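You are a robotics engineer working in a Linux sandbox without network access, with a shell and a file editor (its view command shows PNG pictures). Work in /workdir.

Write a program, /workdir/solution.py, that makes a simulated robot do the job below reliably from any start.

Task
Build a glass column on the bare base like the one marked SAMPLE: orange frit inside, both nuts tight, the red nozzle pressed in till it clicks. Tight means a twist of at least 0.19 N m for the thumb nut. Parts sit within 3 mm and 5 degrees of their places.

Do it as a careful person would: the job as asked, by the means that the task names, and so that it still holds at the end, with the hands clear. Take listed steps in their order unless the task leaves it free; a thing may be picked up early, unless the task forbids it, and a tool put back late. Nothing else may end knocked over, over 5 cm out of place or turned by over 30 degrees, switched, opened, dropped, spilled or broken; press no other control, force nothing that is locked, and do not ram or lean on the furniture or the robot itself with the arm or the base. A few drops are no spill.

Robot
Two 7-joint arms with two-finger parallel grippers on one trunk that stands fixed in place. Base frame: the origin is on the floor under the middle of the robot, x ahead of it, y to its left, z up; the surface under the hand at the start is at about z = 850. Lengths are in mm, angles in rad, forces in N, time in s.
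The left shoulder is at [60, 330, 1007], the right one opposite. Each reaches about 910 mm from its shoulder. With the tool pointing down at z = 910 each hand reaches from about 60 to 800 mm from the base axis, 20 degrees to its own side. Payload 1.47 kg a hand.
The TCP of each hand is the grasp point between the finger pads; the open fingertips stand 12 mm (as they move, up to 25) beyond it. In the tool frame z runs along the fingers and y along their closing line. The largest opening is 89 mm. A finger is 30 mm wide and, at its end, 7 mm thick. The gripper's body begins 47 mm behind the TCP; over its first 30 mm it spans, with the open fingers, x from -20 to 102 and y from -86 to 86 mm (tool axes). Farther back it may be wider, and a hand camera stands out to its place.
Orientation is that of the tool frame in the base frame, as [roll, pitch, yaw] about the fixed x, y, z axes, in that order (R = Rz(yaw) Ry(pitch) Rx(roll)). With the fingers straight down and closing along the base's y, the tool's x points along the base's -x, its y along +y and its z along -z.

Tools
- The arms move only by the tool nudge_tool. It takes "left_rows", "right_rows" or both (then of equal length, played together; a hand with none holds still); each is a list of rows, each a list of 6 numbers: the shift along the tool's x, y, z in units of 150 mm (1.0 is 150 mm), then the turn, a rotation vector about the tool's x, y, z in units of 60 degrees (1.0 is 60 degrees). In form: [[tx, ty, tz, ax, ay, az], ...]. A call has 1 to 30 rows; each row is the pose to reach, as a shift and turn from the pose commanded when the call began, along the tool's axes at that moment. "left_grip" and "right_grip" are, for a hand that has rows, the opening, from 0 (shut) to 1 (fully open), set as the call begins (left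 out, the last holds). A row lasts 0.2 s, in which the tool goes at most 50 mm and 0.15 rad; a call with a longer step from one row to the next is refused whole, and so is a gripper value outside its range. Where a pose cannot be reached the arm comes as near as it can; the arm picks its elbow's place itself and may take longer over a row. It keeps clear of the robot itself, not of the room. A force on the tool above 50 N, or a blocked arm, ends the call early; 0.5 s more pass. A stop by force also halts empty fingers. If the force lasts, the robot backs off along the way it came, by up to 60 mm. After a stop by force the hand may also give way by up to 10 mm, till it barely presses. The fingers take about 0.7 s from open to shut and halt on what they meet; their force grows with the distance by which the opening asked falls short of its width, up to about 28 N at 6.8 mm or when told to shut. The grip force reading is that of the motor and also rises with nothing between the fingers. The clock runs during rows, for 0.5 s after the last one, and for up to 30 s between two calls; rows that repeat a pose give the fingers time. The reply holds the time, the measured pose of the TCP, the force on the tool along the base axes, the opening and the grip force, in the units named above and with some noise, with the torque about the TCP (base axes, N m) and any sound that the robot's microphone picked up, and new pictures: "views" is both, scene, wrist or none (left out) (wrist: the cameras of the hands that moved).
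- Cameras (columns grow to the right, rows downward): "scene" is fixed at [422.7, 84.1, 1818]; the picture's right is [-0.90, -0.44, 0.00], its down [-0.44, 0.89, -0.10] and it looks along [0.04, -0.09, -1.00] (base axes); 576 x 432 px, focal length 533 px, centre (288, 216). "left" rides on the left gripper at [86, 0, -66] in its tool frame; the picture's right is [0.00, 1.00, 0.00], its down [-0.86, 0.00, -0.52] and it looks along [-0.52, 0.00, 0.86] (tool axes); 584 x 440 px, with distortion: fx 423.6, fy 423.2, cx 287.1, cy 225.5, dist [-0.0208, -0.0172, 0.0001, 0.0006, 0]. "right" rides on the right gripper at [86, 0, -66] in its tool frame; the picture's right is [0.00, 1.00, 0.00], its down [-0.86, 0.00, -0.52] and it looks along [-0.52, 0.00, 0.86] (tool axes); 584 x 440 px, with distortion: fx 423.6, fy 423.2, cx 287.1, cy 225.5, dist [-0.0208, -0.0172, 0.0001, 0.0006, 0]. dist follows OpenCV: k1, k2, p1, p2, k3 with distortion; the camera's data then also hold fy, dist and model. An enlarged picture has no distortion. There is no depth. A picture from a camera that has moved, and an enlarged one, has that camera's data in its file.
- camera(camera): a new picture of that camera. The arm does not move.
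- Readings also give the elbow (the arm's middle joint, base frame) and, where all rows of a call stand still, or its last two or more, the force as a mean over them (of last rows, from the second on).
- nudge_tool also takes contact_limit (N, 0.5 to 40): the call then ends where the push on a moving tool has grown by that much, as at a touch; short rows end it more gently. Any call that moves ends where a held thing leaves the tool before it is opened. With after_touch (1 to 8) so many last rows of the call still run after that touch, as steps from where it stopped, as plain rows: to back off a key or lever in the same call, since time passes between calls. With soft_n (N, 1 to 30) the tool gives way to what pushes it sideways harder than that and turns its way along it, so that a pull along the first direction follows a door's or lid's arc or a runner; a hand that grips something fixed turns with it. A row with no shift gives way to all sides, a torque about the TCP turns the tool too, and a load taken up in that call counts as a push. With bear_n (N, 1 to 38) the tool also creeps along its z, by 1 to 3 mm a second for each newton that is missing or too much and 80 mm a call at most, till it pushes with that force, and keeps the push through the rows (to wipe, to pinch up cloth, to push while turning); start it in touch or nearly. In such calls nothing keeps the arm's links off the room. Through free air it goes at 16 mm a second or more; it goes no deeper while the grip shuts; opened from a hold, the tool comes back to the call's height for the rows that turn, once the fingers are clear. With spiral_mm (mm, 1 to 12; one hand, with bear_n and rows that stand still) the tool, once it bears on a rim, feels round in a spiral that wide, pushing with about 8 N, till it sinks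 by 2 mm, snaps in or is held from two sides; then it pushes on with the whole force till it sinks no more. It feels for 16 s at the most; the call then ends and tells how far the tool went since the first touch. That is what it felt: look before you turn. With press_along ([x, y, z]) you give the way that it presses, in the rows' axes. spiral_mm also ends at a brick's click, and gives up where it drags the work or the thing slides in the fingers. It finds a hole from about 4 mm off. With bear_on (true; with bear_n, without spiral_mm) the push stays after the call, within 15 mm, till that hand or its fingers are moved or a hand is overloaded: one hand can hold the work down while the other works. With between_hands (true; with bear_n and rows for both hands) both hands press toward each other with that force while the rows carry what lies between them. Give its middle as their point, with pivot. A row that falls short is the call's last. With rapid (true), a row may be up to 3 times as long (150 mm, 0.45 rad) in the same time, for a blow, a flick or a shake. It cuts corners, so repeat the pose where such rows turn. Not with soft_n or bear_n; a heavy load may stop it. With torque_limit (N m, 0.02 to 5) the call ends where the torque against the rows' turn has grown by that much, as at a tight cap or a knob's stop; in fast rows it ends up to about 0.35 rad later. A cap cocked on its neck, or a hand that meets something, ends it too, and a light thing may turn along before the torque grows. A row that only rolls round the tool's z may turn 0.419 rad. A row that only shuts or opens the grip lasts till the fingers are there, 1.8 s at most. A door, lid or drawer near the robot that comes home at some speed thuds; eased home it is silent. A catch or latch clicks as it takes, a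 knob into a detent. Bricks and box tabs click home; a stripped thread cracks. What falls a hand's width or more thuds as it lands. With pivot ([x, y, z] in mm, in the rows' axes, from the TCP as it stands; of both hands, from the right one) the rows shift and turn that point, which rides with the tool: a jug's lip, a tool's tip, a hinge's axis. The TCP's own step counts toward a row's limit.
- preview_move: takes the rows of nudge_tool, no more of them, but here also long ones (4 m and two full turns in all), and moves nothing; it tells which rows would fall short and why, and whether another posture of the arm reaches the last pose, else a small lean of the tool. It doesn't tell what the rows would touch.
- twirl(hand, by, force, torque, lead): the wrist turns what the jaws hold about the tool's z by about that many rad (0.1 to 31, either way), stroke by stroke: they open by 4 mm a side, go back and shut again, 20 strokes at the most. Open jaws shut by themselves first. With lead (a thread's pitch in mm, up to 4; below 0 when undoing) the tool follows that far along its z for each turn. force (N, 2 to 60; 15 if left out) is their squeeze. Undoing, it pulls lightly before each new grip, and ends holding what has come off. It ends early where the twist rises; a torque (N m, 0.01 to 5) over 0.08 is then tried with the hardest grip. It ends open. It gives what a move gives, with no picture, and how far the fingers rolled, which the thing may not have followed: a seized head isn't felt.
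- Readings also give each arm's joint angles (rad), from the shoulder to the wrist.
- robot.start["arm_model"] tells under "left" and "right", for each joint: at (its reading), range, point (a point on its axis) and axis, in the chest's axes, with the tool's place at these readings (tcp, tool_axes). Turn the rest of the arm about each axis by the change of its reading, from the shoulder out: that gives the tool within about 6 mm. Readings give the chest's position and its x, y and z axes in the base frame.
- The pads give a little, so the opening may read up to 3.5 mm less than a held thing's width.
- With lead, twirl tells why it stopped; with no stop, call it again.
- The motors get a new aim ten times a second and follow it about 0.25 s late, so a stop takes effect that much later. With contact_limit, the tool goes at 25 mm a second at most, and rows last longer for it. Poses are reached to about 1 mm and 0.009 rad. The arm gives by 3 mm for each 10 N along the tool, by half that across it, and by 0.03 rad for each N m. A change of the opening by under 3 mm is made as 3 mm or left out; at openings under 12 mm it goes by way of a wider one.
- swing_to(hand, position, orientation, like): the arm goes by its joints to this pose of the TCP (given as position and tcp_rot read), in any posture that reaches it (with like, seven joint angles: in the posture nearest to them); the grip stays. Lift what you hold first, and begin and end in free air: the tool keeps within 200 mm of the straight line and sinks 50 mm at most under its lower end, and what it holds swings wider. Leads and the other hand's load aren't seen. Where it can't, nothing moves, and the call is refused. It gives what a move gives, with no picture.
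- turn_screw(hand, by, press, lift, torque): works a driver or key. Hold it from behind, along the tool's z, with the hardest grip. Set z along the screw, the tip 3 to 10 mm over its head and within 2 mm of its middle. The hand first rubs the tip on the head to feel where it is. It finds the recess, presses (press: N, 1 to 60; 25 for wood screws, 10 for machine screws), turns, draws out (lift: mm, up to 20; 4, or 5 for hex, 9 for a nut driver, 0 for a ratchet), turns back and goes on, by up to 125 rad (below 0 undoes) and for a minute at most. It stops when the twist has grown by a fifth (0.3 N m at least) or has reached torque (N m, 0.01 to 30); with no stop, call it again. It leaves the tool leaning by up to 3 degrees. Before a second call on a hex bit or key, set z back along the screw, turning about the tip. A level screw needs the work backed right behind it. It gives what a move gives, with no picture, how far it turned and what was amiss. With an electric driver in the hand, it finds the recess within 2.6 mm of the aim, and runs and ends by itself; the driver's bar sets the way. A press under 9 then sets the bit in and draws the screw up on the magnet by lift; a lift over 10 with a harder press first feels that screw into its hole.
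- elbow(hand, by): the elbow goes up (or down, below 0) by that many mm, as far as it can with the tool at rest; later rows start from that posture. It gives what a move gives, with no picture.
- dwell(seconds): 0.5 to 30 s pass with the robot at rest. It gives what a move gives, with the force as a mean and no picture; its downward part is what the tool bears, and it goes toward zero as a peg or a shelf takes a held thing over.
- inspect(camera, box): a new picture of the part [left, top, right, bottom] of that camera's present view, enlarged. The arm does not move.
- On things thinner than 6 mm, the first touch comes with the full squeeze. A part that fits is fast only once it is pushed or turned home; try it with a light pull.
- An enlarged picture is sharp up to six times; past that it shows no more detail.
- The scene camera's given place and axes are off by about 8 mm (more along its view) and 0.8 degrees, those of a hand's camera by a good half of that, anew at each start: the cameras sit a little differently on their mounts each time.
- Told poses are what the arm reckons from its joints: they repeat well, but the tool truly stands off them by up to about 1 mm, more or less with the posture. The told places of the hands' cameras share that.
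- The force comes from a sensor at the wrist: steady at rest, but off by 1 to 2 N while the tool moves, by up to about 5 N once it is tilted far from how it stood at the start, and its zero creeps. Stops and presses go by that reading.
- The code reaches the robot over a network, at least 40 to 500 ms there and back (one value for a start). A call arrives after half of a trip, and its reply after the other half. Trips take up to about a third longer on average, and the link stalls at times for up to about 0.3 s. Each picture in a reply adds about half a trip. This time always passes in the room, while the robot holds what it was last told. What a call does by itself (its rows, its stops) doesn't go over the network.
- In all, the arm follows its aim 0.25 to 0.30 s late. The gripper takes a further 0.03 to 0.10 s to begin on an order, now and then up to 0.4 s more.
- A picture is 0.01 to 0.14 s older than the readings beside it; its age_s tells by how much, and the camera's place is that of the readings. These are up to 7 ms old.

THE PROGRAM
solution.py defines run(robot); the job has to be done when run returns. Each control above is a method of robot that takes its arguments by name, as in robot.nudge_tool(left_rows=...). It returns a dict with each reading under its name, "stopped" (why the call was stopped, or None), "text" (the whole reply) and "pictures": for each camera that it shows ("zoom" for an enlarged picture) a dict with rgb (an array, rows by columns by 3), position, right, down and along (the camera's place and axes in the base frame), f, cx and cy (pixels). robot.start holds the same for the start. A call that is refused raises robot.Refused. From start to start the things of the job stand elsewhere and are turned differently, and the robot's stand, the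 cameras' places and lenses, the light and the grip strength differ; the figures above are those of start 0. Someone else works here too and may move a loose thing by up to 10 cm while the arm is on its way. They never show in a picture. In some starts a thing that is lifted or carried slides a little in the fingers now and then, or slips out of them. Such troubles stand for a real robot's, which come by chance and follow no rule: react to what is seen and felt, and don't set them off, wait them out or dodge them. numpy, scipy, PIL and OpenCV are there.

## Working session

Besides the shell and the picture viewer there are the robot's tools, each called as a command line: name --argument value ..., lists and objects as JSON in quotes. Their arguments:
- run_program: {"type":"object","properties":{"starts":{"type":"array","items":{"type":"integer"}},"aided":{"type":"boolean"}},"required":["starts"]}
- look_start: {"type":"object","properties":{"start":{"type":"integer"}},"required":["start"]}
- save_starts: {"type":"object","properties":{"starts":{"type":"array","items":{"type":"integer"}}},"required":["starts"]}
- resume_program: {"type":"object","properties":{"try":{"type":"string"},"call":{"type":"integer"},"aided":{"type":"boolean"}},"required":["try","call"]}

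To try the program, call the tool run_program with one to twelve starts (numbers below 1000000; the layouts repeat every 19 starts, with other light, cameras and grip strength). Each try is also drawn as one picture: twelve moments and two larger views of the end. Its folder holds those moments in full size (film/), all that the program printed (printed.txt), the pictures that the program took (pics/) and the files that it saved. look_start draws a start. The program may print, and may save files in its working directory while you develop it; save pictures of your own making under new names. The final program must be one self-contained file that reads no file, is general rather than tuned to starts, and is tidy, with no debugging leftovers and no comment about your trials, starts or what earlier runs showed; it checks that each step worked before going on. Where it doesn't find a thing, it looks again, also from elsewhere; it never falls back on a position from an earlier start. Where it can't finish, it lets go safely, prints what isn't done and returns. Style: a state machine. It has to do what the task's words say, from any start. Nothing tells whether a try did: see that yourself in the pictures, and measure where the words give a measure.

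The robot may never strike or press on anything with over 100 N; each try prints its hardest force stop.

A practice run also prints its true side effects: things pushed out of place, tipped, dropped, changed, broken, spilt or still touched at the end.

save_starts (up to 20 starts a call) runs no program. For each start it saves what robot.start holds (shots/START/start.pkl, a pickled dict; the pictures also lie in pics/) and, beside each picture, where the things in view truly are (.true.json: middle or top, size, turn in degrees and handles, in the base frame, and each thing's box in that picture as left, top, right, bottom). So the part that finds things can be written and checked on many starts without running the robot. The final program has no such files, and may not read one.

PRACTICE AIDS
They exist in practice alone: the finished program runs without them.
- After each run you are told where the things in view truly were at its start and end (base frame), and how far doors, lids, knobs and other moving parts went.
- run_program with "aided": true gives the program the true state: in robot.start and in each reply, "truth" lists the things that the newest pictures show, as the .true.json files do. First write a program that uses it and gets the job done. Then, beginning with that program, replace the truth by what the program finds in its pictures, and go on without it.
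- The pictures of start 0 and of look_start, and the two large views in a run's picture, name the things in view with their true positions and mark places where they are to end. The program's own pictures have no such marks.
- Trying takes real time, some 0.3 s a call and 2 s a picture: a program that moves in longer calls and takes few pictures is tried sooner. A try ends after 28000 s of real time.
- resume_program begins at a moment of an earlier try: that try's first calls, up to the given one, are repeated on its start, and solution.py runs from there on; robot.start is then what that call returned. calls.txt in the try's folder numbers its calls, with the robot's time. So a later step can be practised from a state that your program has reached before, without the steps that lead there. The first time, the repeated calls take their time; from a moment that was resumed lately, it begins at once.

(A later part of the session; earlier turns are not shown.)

```bash
cd /workdir && wc -l src/*.py && cat src/50_bench.py src/60_arm.py
```

```text
  116 src/10_geometry.py
  265 src/20_shapes.py
  234 src/30_views.py
  201 src/35_find.py
  101 src/40_calib.py
   77 src/45_near.py
  211 src/50_bench.py
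  289 src/60_arm.py
  158 src/70_plan.py
  443 src/80_job.py
 2095 total


# ---------------------------------------------------------------------------
# What is known about the bench.
# ---------------------------------------------------------------------------

TALLEST = 240.0     # what is not known about a place is taken to be this high


def convincing(thing, share=1.0):
    """Glass and steel rods show fewer of their edges than other things do."""
    return thing.score > share * {TUBE: 0.2, BASE: 0.25}.get(thing.kind, 0.35)


def sighted_edge(picture, level):
    """The x of the bench's near edge, from a picture of the scene camera."""
    view = View(picture, Camera())
    points = lattice(np.arange(150, 900, 5), np.arange(-500, 500, 5), [level])
    points = points[view.shows(view.project(points))]
    columns, rows = view.project(points).astype(int).T
    colours = np.log(blur(view.rgb, 1.5) + 1)[rows, columns]
    colours -= np.median(colours[(points[:, 0] > 500) & (abs(points[:, 1]) < 300)], axis=0)
    light = colours.mean(1)
    on_bench = (abs(light) < 0.3) & (length(colours - light[:, None]) < 0.05)
    return np.percentile(points[on_bench, 0], 2) - 10


class Relief:
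    """The height of everything on the bench, as it is and widened by some margins."""

    GRID = Grid(1.0)

    def __init__(self, level, hulls, clutter=None):
        self.ceiling = level + 175      # higher than a finished column
        known = np.full(self.GRID.shape, level, np.float32)
        for corners in sorted(hulls, key=lambda corners: corners[:, 2].max()):
            fill_hull(known, self.GRID.cells(corners)[:, ::-1], corners[:, 2].max())
        layers = [known]
        if clutter is not None:
            for growth in (2, 4, 8):
                layers.append(dilate(np.maximum(layers[-1], clutter + np.float32(level)), growth))
        self.heights = np.dstack(layers)

    def under(self, points):
        cells = np.clip(np.rint(self.GRID.cells(points)), 0, np.array(self.GRID.shape) - 1)
        return self.heights[tuple(cells.astype(int).T)].T

    def gaps(self, points):
        """How far the points could sink together, for each of the margins."""
        return np.array([(points[:, 2] - layer).min() for layer in self.under(points)])

    def crowding(self, points):
        """What it costs to come near things; infinite where a known one is in the way."""
        known, *widened = np.maximum(-self.gaps(points), 0)
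        return np.inf if known else (np.sign(widened) + np.divide(widened, 20)) @ [3, 1, 0.3]

    def hides(self, target, eye):
        """Whether something known stands between the eye and the place round the target."""
        rays = np.linspace(target + lattice(*[(-30, -15, 0, 15, 30)] * 2, [15]), eye, 60)
        return self.gaps(rays.reshape(-1, 3))[0] < 0

    def lift(self, points):
        """How far the points must rise to be in free air."""
        return max(self.ceiling - points[:, 2].min(), 15 - self.gaps(points)[-1])


class Bench:
    def __init__(self):
        self.level = 850.0
        self.near_edge = 0.0
        self.base, self.sample, self.board = (Thing(kind, np.eye(4)) for kind in (BASE, BASE, BOARD))
        self.loose = [Thing(fitting.kind, np.eye(4)) for fitting in FITTINGS]
        self.fitted = []            # the fittings that are done
        self.ring_on_outlet = False
        self.mishaps = []           # the tool poses at which something went wrong
        self.clutter = np.full(Relief.GRID.shape, TALLEST, np.float32)     # of unknown things
        self.skyline = self.relief()

    def part(self, kind):
        """A loose part of that kind. One that lies askew goes first, while there is more room."""
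        return max((part for part in self.loose if part.kind is kind),
                   key=lambda part: (part.score > 0, part.tilt))

    def next_fitting(self):
        if not (self.fitted or self.ring_on_outlet) and self.part(OUTLET).tilt < 3 * DEG:
            return RING_ON_OUTLET
        return FITTINGS[len(self.fitted)]

    def host(self, fitting):
        return self.part(OUTLET) if fitting is RING_ON_OUTLET else self.base

    def seat(self, fitting):
        """The pose in which a part is to rest, straight under the place where it enters."""
        host = self.host(fitting).pose
        entrance = apply(host, fitting.seat + fitting.entry * Z)
        return pose(entrance - fitting.entry * Z, turn(azimuth_of(host[:3, 0]) * Z))

    def hulls(self, without=()):
        shapes = [(self.base, assembly(self.fitted)), (self.sample, assembly(FITTINGS))]
        shapes += [(thing, thing.kind.solid) for thing in (self.board, *self.loose)]
        return [hull for thing, solid in shapes if thing.score and thing not in without
                for hull in solid.hulls(thing.pose)]

    def relief(self, without=()):
        return Relief(self.level, self.hulls(without), self.clutter)

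    def candidates(self, kind, views):
        """Things of that kind that the views show, resting on what has been found so far."""
        ground = Relief(self.level, self.hulls())

        def hover(kind, place):
            points = apply(place, kind.solid.skin)
            return max(ground.gaps(points)[0], 0) + min(points[:, 2].min() - self.level, 0)

        def lies_free(thing):
            points = apply(thing.pose, kind.solid.skin)
            return np.mean(points[:, 2] > ground.under(points)[0]) > 0.4

        spots = colour_spots(kind, views, self.level)[:10 if kind.colour == "black" else 6]
        return filter(lies_free, [recognise(kind, spot, views, hover) for spot in spots])

    def is_sample(self, base, views):
        """A column is the one that stood there before; else the sample has what ours still lacks."""
        for known in (self.base, self.sample):
            if length(base.middle - known.middle) < 40:
                return known is self.sample
        lacking = FITTINGS[4 if len(self.fitted) < 4 else -1]
        points = apply(base.pose, lacking.seat + 0.6 * lacking.kind.solid.skin)
        pixels = [view.project(points) for view in views]
        seen = np.concatenate([sample(np.float32(view.mask(lacking.kind.colour)), at[None])[0, view.shows(at)]
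                               for view, at in zip(views, pixels)])
        return seen.sum() > 0.2 * len(seen)

    @staticmethod
    def assign(things, candidates):
        """Give each thing the best candidate of its kind whose place no other one takes up."""
        for found in sorted(candidates, key=lambda found: -found.score):
            taken = any(thing.score and length(flat(thing.middle - found.middle)) < 12
                        for thing in things)
            wanted = [thing for thing in things if thing.kind is found.kind and not thing.score]
            if wanted and not taken and convincing(found, 0.65):
                wanted[0].pose, wanted[0].score = found.pose, found.score

    def sight_base(self, views):
        """Refine the base's pose; it counts as missing unless the last view shows it."""
        base = self.base
        solid = assembly(self.fitted[:2])
        for fitting in self.fitted:
            if fitting.kind is INLET:       # it hides the rest, and all that follows goes onto it
                solid = INLET.solid.moved(fitting.seat)
        guess = pose(flat(base.middle) + (self.level + PLATE.half[2]) * Z,
                     turn(azimuth_of(base.pose[:3, 0]) * Z))
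        guess = track(solid, guess, views, may_turn=True)
        base.pose, _ = fit_edges(solid, guess, views, leeway(5, 1.5, 0.003, 0.1))
        base.score = edge_support(solid, base.pose, views[-1:])
        base.score *= convincing(base)

    def sight_part(self, part, views):
        """Refine a loose part's pose; it counts as missing unless the last view shows it."""
        kind = part.kind
        guess = track(kind.solid, part.pose, views, may_turn=not kind.round or part.tilt > 10 * DEG)
        part.pose = right_way_up(kind, refit(kind, guess, views).pose, views)
        gap = Relief(self.level, self.hulls(self.loose)).gaps(apply(part.pose, kind.solid.skin))[0]
        if abs(gap) < 4:
            part.pose = refit(kind, shifted(part.pose, -gap * Z), views, rise=0.03).pose
        part.score = edge_support(kind.solid, part.pose, views[-1:])
        part.score *= convincing(part)

    def take_stock(self, views, elsewhere=()):
        """Find everything anew, but for parts that are known to be elsewhere."""
        parts = [part for part in self.loose if part not in elsewhere]
        things = (self.board, self.base, self.sample, *parts)
        board, base, model, *unmoved = [
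            refit(thing.kind, thing.pose, views_of(thing.kind, thing.middle, views)) for thing in things]
        for thing in things:
            thing.score = 0.0
        self.assign([self.board], [board, *find_slabs(BOARD, views, self.level)])
        bases = [base, model, *find_slabs(BASE, views, self.level)]
        self.assign([self.sample], [base for base in bases if self.is_sample(base, views)])
        self.assign([self.base], [base for base in bases if not self.is_sample(base, views)])
        if self.base.score:
            near = views_of(BASE, self.base.middle, views)
            self.sight_base(near[::-1])
            self.base.pose = max((self.base.pose, self.base.pose @ turning(np.pi * Z)),
                                 key=lambda place: edge_support(assembly(self.fitted), place, near))
        for round_ones in (False, True):
            group = [part for part in parts if part.kind.round == round_ones]
            self.assign(group, unmoved + [found for kind in dict.fromkeys(part.kind for part in group)
                                          for found in self.candidates(kind, views)])

    def map_clutter(self, views):
        """Carve out the space through which bare bench or known things were seen."""
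        grid, levels = Grid(5.0), self.level + np.arange(10, TALLEST + 1, 10)
        bare = grid.gather(views, [view.mask("bench") for view in views], [self.level])[0]
        top = bare > 0.7 * grid.gather(views, [view.clear for view in views], [self.level])[0] + 0.1
        row, column = np.argwhere(ndimage.binary_opening(top, iterations=4)).min(0, initial=999) + 2
        tiles = (grid.point((row, column), self.level)
                 + 100 * (lattice(range(7), range(13), [0])[:, None] + lattice((0, 1), (0, 1), [0])))
        on_bench, empty = [view.silhouette(tiles, 1) for view in views], []
        for view, telling in zip(views, on_bench):
            edges = np.hypot(*[length(slope) for slope in view.slopes]) > 5
            known = view.silhouette(self.hulls(), 7)
            other = (ndimage.binary_opening(~view.mask("bench")) | edges) & telling & view.clear & ~known
            other = ndimage.binary_fill_holes(dilate(np.uint8(other), 4))       # glass shows only its rim
            empty.append(telling & (known | ~other))
        free, seen = (grid.gather(views, images, levels) for images in (empty, on_bench))
        stacked = np.logical_and.accumulate(free <= 0.3 * seen + 0.1).sum(0)
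        stacked[:row + 2] = stacked[:, :column + 2] = 0
        solid = dilate(np.uint8(stacked > 4), 2) * (stacked > 1)      # shadows and stains stay low
        self.clutter = np.kron(10 * stacked * solid, np.ones((5, 5))).astype(np.float32)
        self.skyline = self.relief()


# ---------------------------------------------------------------------------
# The arms.
# ---------------------------------------------------------------------------

FULL_OPENING = 88.9
HOVER = 35.0                            # the hand takes its last look at a part from this far off
GIVE = np.array([0.15, 0.15, 0.3])      # mm for each newton, along the tool's axes


class Setback(Exception):
    """A step did not go as it should."""


def hanging(position, azimuth):
    """The tool pointing down, with its camera on that side."""
    return pose(position, turn(azimuth * Z) @ turn(np.pi * X))


def overlooking(tool, place):
    """The tool set upright over a place, so that its camera sees it past the fingers."""
    return hanging(place + HOVER * Z, azimuth_of(tool[:3, 1]) + np.pi / 2)


def backed_off(tool, distance=HOVER):
    """The pose after the open fingers have slid off a part by the steepest way."""
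    return shifted(tool, distance * unit(Z - tool[2, 1] * tool[:3, 1]))


def looking(target, distance, azimuth, elevation, roll=0.0):
    """The tool pose from which its camera looks at the target."""
    along = heading(azimuth) * np.cos(elevation) - Z * np.sin(elevation)
    right = turn(roll * along) @ heading(azimuth + np.pi / 2)
    camera = pose(target - distance * along, np.c_[right, np.cross(along, right), along])
    return camera @ inverse(MOUNT)


class Reach:
    """The geometry of an arm, and the posture that suits each pose of its tool.

    Each joint turns the axis of the joint before it into that of the joint after it.
    """

    # The lengths of the upper arm, the forearm and the hand, each with its offset to the side.
    UPPER, FORE, HAND = (293.0, 52.5), (342.5, -77.5), (247.0, -76.0)
    TOO_AWKWARD = 100.0

    def __init__(self, model, chest):
        self.shoulder = np.add(chest, model["point"][0])
        self.senses = np.resize([model["axis"][0][2], 1], 7)    # one arm mirrors the other
        self.limits = np.array(model["range"]).T
        self.limits[:, 5] = -1.3, 2.6                           # beyond, the hand meets the forearm

    @staticmethod
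    def limb(size, way, hinge):
        return size[0] * way + size[1] * np.cross(hinge, way)

    def place(self, posture):
        """The tool's pose, and the middles of the forearm's bulges."""
        axes = [Y, Z]
        for joint in posture * self.senses:
            axes.append(revolve(axes[-2], axes[-1], joint))
        upper_way, elbow_hinge, fore_way, wrist_hinge, way, side = axes[3:]
        elbow = self.shoulder + self.limb(self.UPPER, upper_way, elbow_hinge)
        forearm = self.limb(self.FORE, fore_way, elbow_hinge)
        position = elbow + forearm + self.limb(self.HAND, way, wrist_hinge)
        bulges = np.array([(0.3, -75), (0.3, 75), (0.7, -35), (0.7, 35), (1, -20), (1, 20)])
        return (pose(position, np.c_[np.cross(way, side), -side, way]),
                elbow + bulges @ [forearm, elbow_hinge])

    def postures(self, tool):
        """The elbow-up postures for a pose, or for each of several, and how awkward they are."""
        side, way, position = -tool[..., None, :3, 1], tool[..., None, :3, 2], tool[..., None, :3, 3]
        wrist_hinge = revolve(side, way, np.arange(-165, 166, 6) * DEG)
        span = position - self.limb(self.HAND, way, wrist_hinge) - self.shoulder
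        stretch, toward = length(span), unit(span)
        upper, fore = np.hypot(*self.UPPER), np.hypot(*self.FORE)
        rise, dip = (np.arccos(np.clip((stretch ** 2 + a ** 2 - b ** 2) / (2 * stretch * a), -1, 1))
                     + np.arctan(abs(size[1] / size[0]))
                     for a, b, size in ((upper, fore, self.UPPER), (fore, upper, self.FORE)))
        across = np.cross(wrist_hinge, toward)
        sine = dot(wrist_hinge, toward) / np.tan(dip) / np.maximum(length(across), 1e-6)
        upward = np.sign(across[..., 2])
        over = revolve(upward[..., None] * unit(across), toward, upward * np.arcsin(np.clip(sine, -1, 1)))
        elbow_hinge = np.cross(over, toward)
        upper_way, fore_way = revolve(toward, elbow_hinge, -rise), revolve(toward, elbow_hinge, dip)
        shoulder_hinge = unit(np.cross(Z, upper_way))
        shoulder_hinge *= np.sign(dot(shoulder_hinge, elbow_hinge))[..., None]
        axes = (Y, Z, shoulder_hinge, upper_way, elbow_hinge, fore_way, wrist_hinge, way, side)
        joints = np.stack([angle_about(axis, a, b) for a, axis, b in zip(axes, axes[1:], axes[2:])], -1)
        room = np.minimum(joints - self.limits[0], self.limits[1] - joints)
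        room[..., 3] = np.minimum(upper + fore + 6 - stretch, stretch - 230) / 100
        swivel = angle(elbow_hinge, np.cross(Z, toward))
        strain = (3 * (np.maximum(0.9 - room, 0) ** 2).sum(-1) + swivel ** 2
                  + joints[..., 2::2] ** 2 @ [0.5, 0.1, 0.1])
        from_other_arm = length(flat(span) + 2 * self.shoulder * Y)
        faults = np.maximum([abs(sine) - 0.95, 0.15 - room.min(-1), swivel - 0.8,
                             1 - from_other_arm / 230], 0).sum(0)
        return joints * self.senses, strain + self.TOO_AWKWARD * (np.sign(faults) + faults)

    def posture(self, tool):
        postures, strains = self.postures(tool)
        return postures[strains.argmin()]

    def strain(self, tool):
        """How awkward a pose is, or each of several; infinite if it is out of reach."""
        lean, least = angle(tool[..., :3, 2], -Z), self.postures(tool)[1].min(-1)
        return np.where((lean < 100 * DEG) & (least < self.TOO_AWKWARD), least + 1.5 * lean, np.inf)

    def eased(self, tool):
        """The pose, leaning away from the shoulder as far as it must to be in reach."""
        axis = unit(np.cross(tool[:3, 2], tool[:3, 3] - self.shoulder))
        leaning = (nudged(tool, np.r_[0, 0, 0, lean * DEG * axis]) for lean in range(45))
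        return next((tool for tool in leaning if self.strain(tool) < np.inf), tool)


class Link:
    """The robot, with its latest readings and the sounds that it has heard."""

    def __init__(self, robot):
        self.robot, self.reply, self.heard = robot, robot.start, ""

    def call(self, control, **arguments):
        try:
            self.reply = getattr(self.robot, control)(**arguments)
        except self.robot.Refused as refusal:
            raise Setback(f"the robot refused a call: {refusal}") from refusal
        self.heard += str(self.reply.get("heard", ""))


class Arm:
    def __init__(self, link, side, bench):
        self.link, self.side, self.bench = link, side, bench
        self.reach = Reach(link.reply["arm_model"][side], link.reply["chest position"])
        self.sign = np.sign(self.reach.shoulder[1])
        self.camera = Camera()
        self.offset = np.zeros(3)   # from the told TCP to where the camera's told place puts it
        self.load = None

    def read(self, name):
        return np.array(self.link.reply[f"{self.side}_{name}"], float)

    @property
    def pose(self):
        rotation = Rotation.from_euler("xyz", self.read("tcp_rot")).as_matrix()
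        return pose(self.read("position") + self.offset, rotation)

    @property
    def posture(self):
        return self.read("joint angles")

    @property
    def opening(self):
        return float(self.read("grip_width"))

    @property
    def force(self):
        return self.read("ft_force")

    def bulk(self, tool, opening, load=None):
        """Points on the outside of the hand, its load and the forearm."""
        bulges = self.reach.place(self.reach.posture(tool))[1]
        points = [apply(tool, hand(round(opening)).skin), *bulges[:, None] + BULGE.corners]
        if load:
            points.append(apply(tool @ load.pose, load.kind.solid.skin))
        return np.vstack(points)

    def raised(self, tool, opening, load):
        """The pose straight above at which the hand and its load are clear of everything."""
        return shifted(tool, max(self.bench.skyline.lift(self.bulk(tool, opening, load)), 0) * Z)

    def nudge(self, steps, **options):
        """Play poses given in the present tool frame. Tells whether a limit asked for ended it."""
        rows = [np.r_[step[:3, 3] / 150, turn_vector(step[:3, :3]) / (60 * DEG)].tolist()
                for step in steps]
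        self.link.call("nudge_tool", **{f"{self.side}_rows": rows}, **options)
        return bool(self.link.reply["stopped"])

    def follow(self, corners, step, **options):
        """Go from pose to pose in straight lines. Tells whether the hand was stopped."""
        poses = [self.pose]
        for corner in corners:
            start, whole = poses[-1], step_between(poses[-1], corner)
            count = int(max(length(whole[:3]) / step, length(whole[3:]) / 0.14)) + 1
            poses += [nudged(start, share * whole) for share in np.arange(1, count + 1) / count]
        stopped = any(self.nudge(inverse(self.pose) @ poses[first:first + 30], **options)
                      for first in range(1, len(poses), 30))
        miss = step_between(self.pose, poses[-1])
        if not stopped and (length(miss[:3]) > 10 or length(miss[3:]) > 0.1):
            raise Setback(f"the {self.side} hand fell short of a pose")
        return stopped

    def move(self, *corners, step=40, **options):
        if self.follow(corners, step, **options):
            raise Setback(f"the {self.side} hand was {self.link.reply['stopped']}")

    def creep(self, target):
        """Move slowly where room is tight; nothing should be touched."""
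        self.move(target, step=10, contact_limit=5)

    def feel(self, target, force=3.0):
        """Move toward a pose in short steps. Tells whether something was touched."""
        step = max(length(target[:3, 3] - self.pose[:3, 3]) / 29, 1.5)
        return self.follow([target], step, contact_limit=force)

    def shift(self, by):
        self.nudge([pose(by @ self.pose[:3, :3])] * 2)

    def settle(self, target):
        """Aim again till the hand stands well over the pose. Small steps tend to overshoot."""
        for _ in range(4):
            miss = step_between(self.pose, target)
            if length(miss[:2]) < 0.4 and abs(miss[2]) < 1.5 and length(miss[3:]) < 0.01:
                break
            self.creep(nudged(self.pose, miss * (0.6 if length(miss[:3]) < 2 else 1)))

    def free_way(self, tool, opening):
        """Points that the hand passes on its way to and from a pose."""
        return np.vstack([self.bulk(shifted(tool, 1.5 * Z), opening), self.bulk(backed_off(tool), opening)])

    def rise(self):
        """Go straight up into free air."""
        above = self.raised(self.pose, self.opening, self.load)
        if above[2, 3] > self.pose[2, 3] + 3:
            self.move(self.reach.eased(above), step=12)

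    def way_to(self, posture):
        """The poses that the joints pass on their way to a posture, but high enough to be free."""
        way = np.array([self.reach.place(between)[0] for between in np.linspace(self.posture, posture, 9)])
        heights = way[:, 2, 3]
        lifts = [self.bench.skyline.lift(self.bulk(tool, self.opening, self.load)) for tool in way]
        sag = np.linspace(heights[0], heights[-1], len(way)) - heights
        way[:, 2, 3] = np.maximum(heights, max(heights + lifts) + max(sag))
        return list(map(self.reach.eased, way))

    def swing(self, posture):
        first, *_, last = self.way_to(posture)
        if first[2, 3] > self.pose[2, 3] + 6:
            self.move(first, step=24)
        self.link.call("swing_to", hand=self.side, position=last[:3, 3].tolist(), like=posture.tolist(),
                       orientation=Rotation.from_matrix(last[:3, :3]).as_euler("xyz").tolist())
        if self.link.reply["stopped"]:
            raise Setback(f"the {self.side} hand was {self.link.reply['stopped']}")

    def travel(self, target):
        """Go over everything on the bench to a pose, or to free air above it.

        Swinging by the joints keeps the elbow up. A load is carried slowly ahead of each swing.
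        """
        self.rise()
        start, end = self.posture, self.reach.posture(self.reach.eased(target))
        legs = int(max(abs(end - start) / [0.7, 0.7, 1, 1, 1, 1, 1.6 if self.load else 6])) + 1
        for posture in np.linspace(start, end, legs + 1)[1:]:
            if self.load:
                self.move(*self.way_to(posture)[::2], step=24)
            self.swing(posture)

    def park(self):
        place = hanging(self.reach.shoulder + [160, 220 * self.sign, 145], 0)
        if length(flat(place[:3, 3] - self.pose[:3, 3])) > 20:
            self.travel(place)

    def grip(self, opening):
        """Closing fingers overshoot, so they are given time to come to rest."""
        self.nudge([np.eye(4)] * (4 if opening < self.opening else 1),
                   **{f"{self.side}_grip": float(np.clip(opening / FULL_OPENING, 0, 1))})

    def bear(self, force, shifts=(0 * X,) * 4, **options):
        """Push straight down, at rest or while going through some shifts."""
        self.nudge([pose(shift @ self.pose[:3, :3]) for shift in shifts],
                   bear_n=force, press_along=(-self.pose[2, :3]).tolist(), **options)

    def relax(self, idle_force):
        """Give way to what pushes on the hand, so that it doesn't jump when the fingers open."""
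        axes = self.pose[:3, :3]
        push = (self.force - idle_force) @ axes
        if length(push) > 2:
            self.shift(axes @ (GIVE * push))

    def look(self):
        self.nudge([np.eye(4)], views="wrist")
        view = View(self.link.reply["pictures"][self.side], self.camera)
        tool = view.told @ inverse(MOUNT)
        self.offset = tool[:3, 3] - self.read("position")
        view.covers = fingers(round(self.opening)).hulls(tool)
        if self.load:
            view.covers += self.load.kind.solid.hulls(tool @ self.load.pose)
        return view
```

```bash
cd /workdir && cat src/80_job.py
```

```text
# ---------------------------------------------------------------------------
# The job.
# ---------------------------------------------------------------------------

# Where each hand looks in a survey: so far behind the bench's edge and out to its own side,
# toward that azimuth and down at that elevation.
SURVEY = ((170, 80, 0, 58), (160, 260, 55, 60), (140, 400, 75, 66), (150, 260, 115, 68),
          (280, 240, 180, 86), (280, 30, 205, 88), (130, 110, 240, 74), (170, 120, 290, 58))
MOST_ATTEMPTS = 12      # at any one step
FIRM_PUSH = 27.0        # N; more than any push fit needs


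class State(enum.Enum):
    """Each state is carried out by the method of ColumnBuilder that bears its name."""
    SURVEY = enum.auto()
    PLAN = enum.auto()
    SEARCH = enum.auto()
    PICK = enum.auto()
    SET_DOWN = enum.auto()
    INSERT = enum.auto()
    CHECK = enum.auto()
    SCREW = enum.auto()
    TIGHTEN = enum.auto()
    PRESS = enum.auto()
    RECOVER = enum.auto()
    FINISH = enum.auto()
    DONE = enum.auto()


class ColumnBuilder:
    def __init__(self, robot):
        self.link, self.bench = Link(robot), Bench()
        self.arms = [Arm(self.link, side, self.bench) for side in ("left", "right")]
        self.arm = self.arms[0]     # the one at work; the other is parked
        self.fitting = self.part = self.planner = self.transfer = None
        self.placed = False         # the part is on its host, but not yet known to be home
        self.calibrated = self.nuts_tight = self.pressed = self.clicked = False
        self.attempts = 0
        self.insertions = 0         # tried with the present grip

    def run(self):
        state = State.SURVEY
        while state is not State.DONE:
            state = self.step(state)

    def step(self, state):
        try:
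            return getattr(self, state.name.lower())()
        except Setback as setback:
            print(f"{state.name}: {setback}")
            self.bench.mishaps.append(self.arm.pose)
            self.attempts += 1
            return State.RECOVER if self.attempts < MOST_ATTEMPTS else State.FINISH

    # ----- What the states share -----

    @property
    def host(self):
        return self.bench.host(self.fitting)

    @property
    def holding(self):
        return any(arm.load for arm in self.arms)

    def use(self, arm):
        for other in self.arms:
            if other is not arm:
                other.park()
        self.arm = arm
        return arm

    def look_over_bench(self, arm):
        """Pictures of the arm's half of the bench, from other places at each new attempt."""
        self.use(arm)
        views = []
        for ahead, aside, azimuth, elevation in SURVEY:
            target = np.array([self.bench.near_edge + ahead, arm.sign * aside, self.bench.level])
            target += min(self.attempts, 2) * 20 * heading(2.4 * self.attempts)
            arm.travel(looking(target, 410 if elevation > 80 else 430,
                               arm.sign * azimuth * DEG, elevation * DEG))
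            views.append(arm.look())
        return views

    def easiest(self, choices, drawback=lambda tool: 0):
        """Of several lists of tool poses, the arm and the list that strain the least."""
        def cost(choice):
            arm, tools = choice
            rolling = abs(arm.reach.posture(tools[0]) - arm.posture)[-1]
            return (sum(arm.reach.strain(tool) + drawback(tool) for tool in tools)
                    + 0.5 * rolling + 6 * (arm is not self.arm))

        arm, tools = min(itertools.product(self.arms, choices), key=cost)
        if cost((arm, tools)) == np.inf:
            raise Setback("the column is out of reach")
        return self.use(arm), tools

    def look_at_host(self, level):
        """Two pictures of that level over the host, from a side where nothing is in the way."""
        others = self.bench.relief(without=[self.host, self.part])
        target = apply(self.host.pose, level * Z)
        across = azimuth_of(self.host.pose[:3, 1])
        distance = (self.bench.skyline.ceiling + 85 - target[2]) / np.sin(56 * DEG)
        arm, tools = self.easiest(
            [[looking(target, max(distance, 190), across + (side + skew + aside) * DEG, 56 * DEG, roll)
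              for aside in (-20, 20)]
             for side, skew, roll in lattice((0, 180), (0, -25, 25), np.arange(4) * np.pi / 2)],
            lambda tool: 15 * others.hides(target, (tool @ MOUNT)[:3, 3]))
        views = []
        for tool in tools:
            arm.travel(tool)
            if arm.opening < 70:
                arm.grip(FULL_OPENING)
            views.append(arm.look())
        self.sight(self.host, views)
        return views

    def sight(self, thing, views):
        if thing is self.bench.base:
            self.bench.sight_base(views)
        else:
            self.bench.sight_part(thing, views)
        if not thing.score:
            raise Setback(f"the {thing.kind.name} is not where it was")

    def sight_load(self, view):
        """Measure how the part sits in the fingers."""
        arm, kind = self.arm, self.arm.load.kind
        arm.load = fit_in_hand(arm.load, view)
        if kind is RING:
            held = convincing(arm.load) or arm.read("grasp_force") > 0.8
        else:
            held = arm.opening > arm.load.width - 3.5
        if not held:
            arm.load = None
            raise Setback(f"the {kind.name} is not in the fingers")

    def let_go(self):
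        arm = self.arm
        self.part.pose = arm.pose @ arm.load.pose
        arm.grip(self.planner.roomy_opening(arm, arm.load, arm.pose))
        arm.load = None
        arm.creep(arm.reach.eased(backed_off(arm.pose)))
        arm.rise()

    def over_seat(self, height):
        """The tool pose that holds the part so high over its seat."""
        part = shifted(self.bench.seat(self.fitting), height * Z) @ self.transfer.goal
        return part @ inverse(self.arm.load.pose)

    def height_over_seat(self):
        return self.arm.pose[2, 3] - self.over_seat(0)[2, 3]

    def press_till_click(self, idle_force, lowest):
        """Push down in small steps, giving way sideways. Rock a nozzle that has stuck askew."""
        arm = self.arm
        for _ in range(25):
            push = arm.force - idle_force
            if self.heard_click() or push[2] > FIRM_PUSH or arm.pose[2, 3] < lowest:
                break
            arm.shift(GIVE[0] * flat(push) - 0.9 * Z)
        for radius in (2, 3.5):
            if not self.heard_click() and arm.pose[2, 3] > lowest:
                arm.bear(18, [radius * min(row, 29 - row, 6) / 6 * heading(row / 2) for row in range(30)])
        self.clicked |= self.heard_click()

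    def heard_click(self):
        return "snap" in self.link.heard or "click" in self.link.heard

    def reach_round_nut(self, middle, tip_level):
        """Set open fingers round a nut on the column, rolled back to leave room for turning."""
        position = apply(self.bench.base.pose, middle) + (tip_level + tip_reach(NUT.width)) * Z
        arm, _ = self.easiest([[hanging(position, azimuth * DEG)] for azimuth in range(-90, 91, 45)])
        tool = hanging(position, azimuth_of(position - arm.reach.shoulder) + 1.3)
        arm.travel(tool)
        arm.grip(NUT.width + 11)
        arm.creep(tool)
        arm.settle(tool)
        return arm

    # ----- The states -----

    def survey(self):
        for arm in self.arms:
            arm.park()
            arm.grip(FULL_OPENING)
        picture = self.link.robot.camera(camera="scene")["pictures"]["scene"]
        self.bench.near_edge = sighted_edge(picture, self.bench.level)
        views_by_hand = [self.look_over_bench(arm) for arm in self.arms]
        calibrate(self.bench, views_by_hand, [arm.opening for arm in self.arms])
        self.calibrated = True
        self.bench.take_stock(sum(views_by_hand, []))
        self.bench.map_clutter(sum(views_by_hand, []))
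        return State.PLAN

    def search(self):
        """Look the whole bench over again, since something has been moved or has fallen."""
        views = [view for arm in self.arms for view in self.look_over_bench(arm)]
        self.bench.take_stock(views, [self.part] if self.holding or self.placed else [])
        self.bench.map_clutter(views)
        if self.missing():
            raise Setback(f"the {self.missing().kind.name} is nowhere to be seen")
        return State.PLAN

    def missing(self):
        """A thing that the next step needs and whose place is not known."""
        needed = [self.bench.base, self.host]
        if not (self.holding or self.placed):
            needed.append(self.bench.part(self.fitting.kind))
        return next((thing for thing in needed if not thing.score), None)

    def plan(self):
        bench = self.bench
        if len(bench.fitted) == len(FITTINGS) or self.attempts >= MOST_ATTEMPTS:
            return State.FINISH
        if not (self.holding or self.placed):
            self.fitting = bench.next_fitting()
            self.part = bench.part(self.fitting.kind)
            self.placed = self.part.kind is RING and bench.ring_on_outlet
        if self.missing():
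            return State.SEARCH
        if self.fitting.kind is NOZZLE and not self.nuts_tight:
            return State.TIGHTEN
        if self.placed:
            return State.CHECK
        self.planner = Planner(bench, self.arms, self.part, self.fitting)
        bench.skyline = self.planner.relief
        self.transfer = self.planner.choose(regrip=self.holding and self.insertions >= 2)
        if not self.transfer:
            self.part.score = 0.0
            raise Setback(f"there is no safe way to move the {self.part.kind.name}")
        if not self.holding:
            return State.PICK
        if self.transfer.direct:
            self.transfer.goal = inverse(bench.seat(self.fitting)) @ self.transfer.goal
            return State.INSERT
        return State.SET_DOWN

    def pick(self):
        arm, load, part = self.use(self.transfer.arm), self.transfer.load, self.part
        part.pose = self.transfer.source

        def over_part(distance):
            return backed_off(part.pose @ inverse(load.pose), distance)

        def sight_part(views):
            self.sight(part, views)
            if angle(part.pose[:3, 2], self.transfer.source[:3, 2]) > 20 * DEG:
                raise Setback(f"the {part.kind.name} lies otherwise than it seemed")

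        arm.travel(overlooking(over_part(0), part.middle))
        arm.grip(self.planner.roomy_opening(arm, load, over_part(0)))
        views = [arm.look()]
        sight_part(views)
        arm.travel(over_part(HOVER))
        arm.creep(over_part(HOVER))
        sight_part(views + [arm.look()])
        fingertips = apply(over_part(0), fingers(round(load.width)).corners)[:, 2].min()
        arm.settle(over_part(min(np.vstack(part.hulls())[:, 2].max() - fingertips + 4, HOVER)))
        arm.feel(over_part(0))
        if arm.pose[2, 3] > over_part(2.5)[2, 3]:
            raise Setback(f"the fingers met something beside the {part.kind.name}")
        arm.grip(load.width - part.kind.squeeze)
        off = apply(inverse(arm.pose), part.middle) - load.middle
        arm.load = dataclasses.replace(load, pose=shifted(load.pose, off * (X + Z)))
        part.score, self.insertions = 0.0, 0
        arm.creep(shifted(arm.pose, HOVER * Z))
        self.sight_load(arm.look())
        return State.PLAN

    def set_down(self):
        """Put the part on a free spot, from which it can be taken in a better way."""
        arm = self.use(self.transfer.arm)
        arm.travel(self.transfer.goal @ inverse(arm.load.pose))
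        self.sight_load(arm.look())
        tool = self.transfer.goal @ inverse(arm.load.pose)
        if self.planner.set_down_cost(arm, arm.load, tool) == np.inf:
            raise Setback(f"the {self.part.kind.name} has shifted too far in the fingers")
        arm.travel(tool)
        arm.creep(shifted(tool, 8 * Z))
        arm.feel(shifted(tool, -3 * Z))
        self.let_go()
        self.part.score = 1.0
        self.attempts += 1
        return State.PLAN

    def insert(self):
        arm, fitting = self.use(self.transfer.arm), self.fitting
        self.insertions += 1
        views = []
        for side in (-1, 1):
            tool = overlooking(self.over_seat(0), self.bench.seat(fitting)[:3, 3] + fitting.entry * Z)
            arm.travel(shifted(tool, 45 * side * tool[:3, 1]))
            views.append(arm.look())
        self.sight_load(views[-1])
        self.sight(self.host, views)
        if self.planner.insert_cost(arm, arm.load, self.over_seat(0)) == np.inf:
            raise Setback(f"the {fitting.kind.name} has shifted too far in the fingers")
        arm.travel(self.over_seat(fitting.entry + 10))
        arm.creep(self.over_seat(fitting.entry + 10))
        views.insert(0, arm.look())
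        self.sight_load(views[0])
        self.sight(self.host, views)
        arm.settle(self.over_seat(fitting.entry + 4))
        idle_force, self.link.heard = arm.force, ""
        arm.feel(self.over_seat(fitting.entry - 5))
        if self.height_over_seat() > fitting.entry - 2.5:
            arm.bear(6, spiral_mm=3)
        for force in (4, 6):
            if self.height_over_seat() > fitting.release + 1.5:
                arm.feel(shifted(arm.pose, ((fitting.release or -2.5) - self.height_over_seat()) * Z), force)
        if fitting.kind is NOZZLE:
            self.press_till_click(idle_force, self.over_seat(-2.5)[2, 3])
        elif self.height_over_seat() > fitting.slide + 1:
            arm.bear(6, spiral_mm=2)
        if self.height_over_seat() > fitting.slide + 1:
            raise Setback(f"the {fitting.kind.name} does not go onto its seat")
        arm.relax(idle_force)
        self.placed, self.pressed = True, False
        self.let_go()
        return State.CHECK

    def check(self):
        """See whether the part sits in its place."""
        bench, fitting, part = self.bench, self.fitting, self.part
        views = self.look_at_host(fitting.seat[2])
        seen = fit_on_host(fitting, self.host.pose, views)
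        part.pose, part.score = seen.pose, 0.0
        off = apply(inverse(self.host.pose), seen.middle) - fitting.seat
        in_line = convincing(seen) and length(flat(off)) < 3 and seen.tilt < 27 * DEG
        if part.kind is NUT:
            home = fitting.seat[2] + off[2] < NUT_HOME + 2.6
            if in_line and not home and off[2] < 3:
                return State.SCREW
        elif part.kind is RING:     # on the column, the tube takes it the rest of the way
            home = off[2] < 4 or self.host is bench.base
        else:
            home = abs(off[2]) < 2.5 and seen.tilt < 5 * DEG and (self.clicked or part.kind is not NOZZLE)
        if part.kind in (RING, NOZZLE) and in_line and not (home or self.pressed):
            return State.PRESS
        self.placed = False
        if part.kind is RING:
            bench.ring_on_outlet = in_line and home
        if not (in_line and home):
            part.score = seen.score * convincing(seen)
            raise Setback(f"the {part.kind.name} does not sit in its place")
        if self.host is bench.base:
            bench.fitted.append(fitting)
            bench.loose.remove(part)
            bench.mishaps, self.attempts = [], 0
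        return State.PLAN

    def screw(self):
        """Run a nut down, but not quite: one nut alone would tip the block under it."""
        height = apply(inverse(self.bench.base.pose), self.part.middle)[2]
        height = min(height, self.fitting.seat[2])
        self.attempts += 1
        for _ in range(2):
            to_go = 2 * np.pi * (height - NUT_HOME - 0.6) / THREAD_PITCH
            if to_go > 1:
                arm = self.reach_round_nut(flat(self.fitting.seat) + height * Z, -3)
                self.link.call("twirl", hand=arm.side, by=float(min(to_go, 17)), lead=THREAD_PITCH)
                height -= THREAD_PITCH * self.link.reply["fingers rolled"] / (2 * np.pi)
            if self.link.reply["stopped"]:
                break
        self.arm.rise()
        return State.PLAN

    def tighten(self):
        """Turn the nuts in turns until both resist. Pressing down keeps the base from spinning."""
        resisted = 0
        for stroke in range(24):
            if stroke % 6 == 5:
                self.look_at_host(NUT_HOME)
            arm = self.reach_round_nut((-1) ** stroke * ROD_X * X + NUT_HOME * Z, -1)
            idle_force, idle_twist = arm.force, arm.read("wrist_torque")[2]
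            arm.grip(0)
            arm.bear(8)
            twist = arm.read("wrist_torque")[2] - idle_twist
            stopped = arm.nudge([turning(0.07 * row * Z) for row in range(1, 31)], bear_n=8,
                                torque_limit=float(max(TIGHT_TWIST - twist, 0.12)))
            resisted = resisted + 1 if stopped and "torque" in self.link.reply["stopped"] else 0
            arm.relax(idle_force)
            arm.grip(NUT.width + 11)
            arm.rise()
            if resisted == 4:
                break
        else:
            raise Setback("the thumb nuts do not get tight")
        self.look_at_host(NUT_HOME)
        self.nuts_tight, self.attempts = True, 0
        return State.PLAN

    def press(self):
        """Push a part home with the fingertips: shut on the nozzle, astride the spigot on the ring."""
        kind, seat = self.part.kind, self.bench.seat(self.fitting)
        opening = 19 if kind is RING else 0
        top = apply(seat, kind.solid.corners[:, 2].max() * Z)
        proud = np.vstack(self.part.hulls())[:, 2].max() - top[2]
        others = self.bench.relief(without=[self.host, self.part])
        self.pressed = True
        arm, [tool] = self.easiest(
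            [[hanging(top + tip_reach(opening) * Z, azimuth * DEG)] for azimuth in range(0, 360, 30)],
            lambda tool: others.crowding(apply(tool, hand(opening).skin)))
        arm.grip(opening)
        arm.travel(shifted(tool, (proud + 15) * Z))
        arm.settle(shifted(tool, (proud + 5) * Z))
        idle_force, self.link.heard = arm.force, ""
        arm.feel(shifted(tool, -2 * Z), 6)
        if kind is NOZZLE:
            self.press_till_click(idle_force, tool[2, 3] - 5)
            self.clicked |= (arm.force - idle_force)[2] > FIRM_PUSH
        elif arm.pose[2, 3] > tool[2, 3] + 3:
            arm.bear(8, spiral_mm=2)
            arm.feel(shifted(arm.pose, (tool[2, 3] - 2 - arm.pose[2, 3]) * Z), 6)
        arm.move(shifted(arm.pose, 30 * Z), step=10)
        return State.PLAN

    def recover(self):
        """Get into free air and see whether the part is still held."""
        self.arm.rise()
        if self.arm.load:
            self.sight_load(self.arm.look())
        return State.PLAN if self.calibrated else State.SURVEY

    def finish(self):
        """Put down what is still held, take the hands away and tell what is not done."""
        with contextlib.suppress(Setback):
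            self.transfer = self.holding and self.planner.to_bench([])
            if self.transfer:
                self.set_down()
        for arm in self.arms:
            with contextlib.suppress(Setback):
                arm.park()
        undone = [f"{fitting.kind.name} not fitted" for fitting in FITTINGS[len(self.bench.fitted):]]
        undone += [] if self.nuts_tight else ["nuts not tight"]
        print(f"Not done: {', '.join(undone)}." if undone else "The column is built.")
        return State.DONE


def run(robot):
    ColumnBuilder(robot).run()
```

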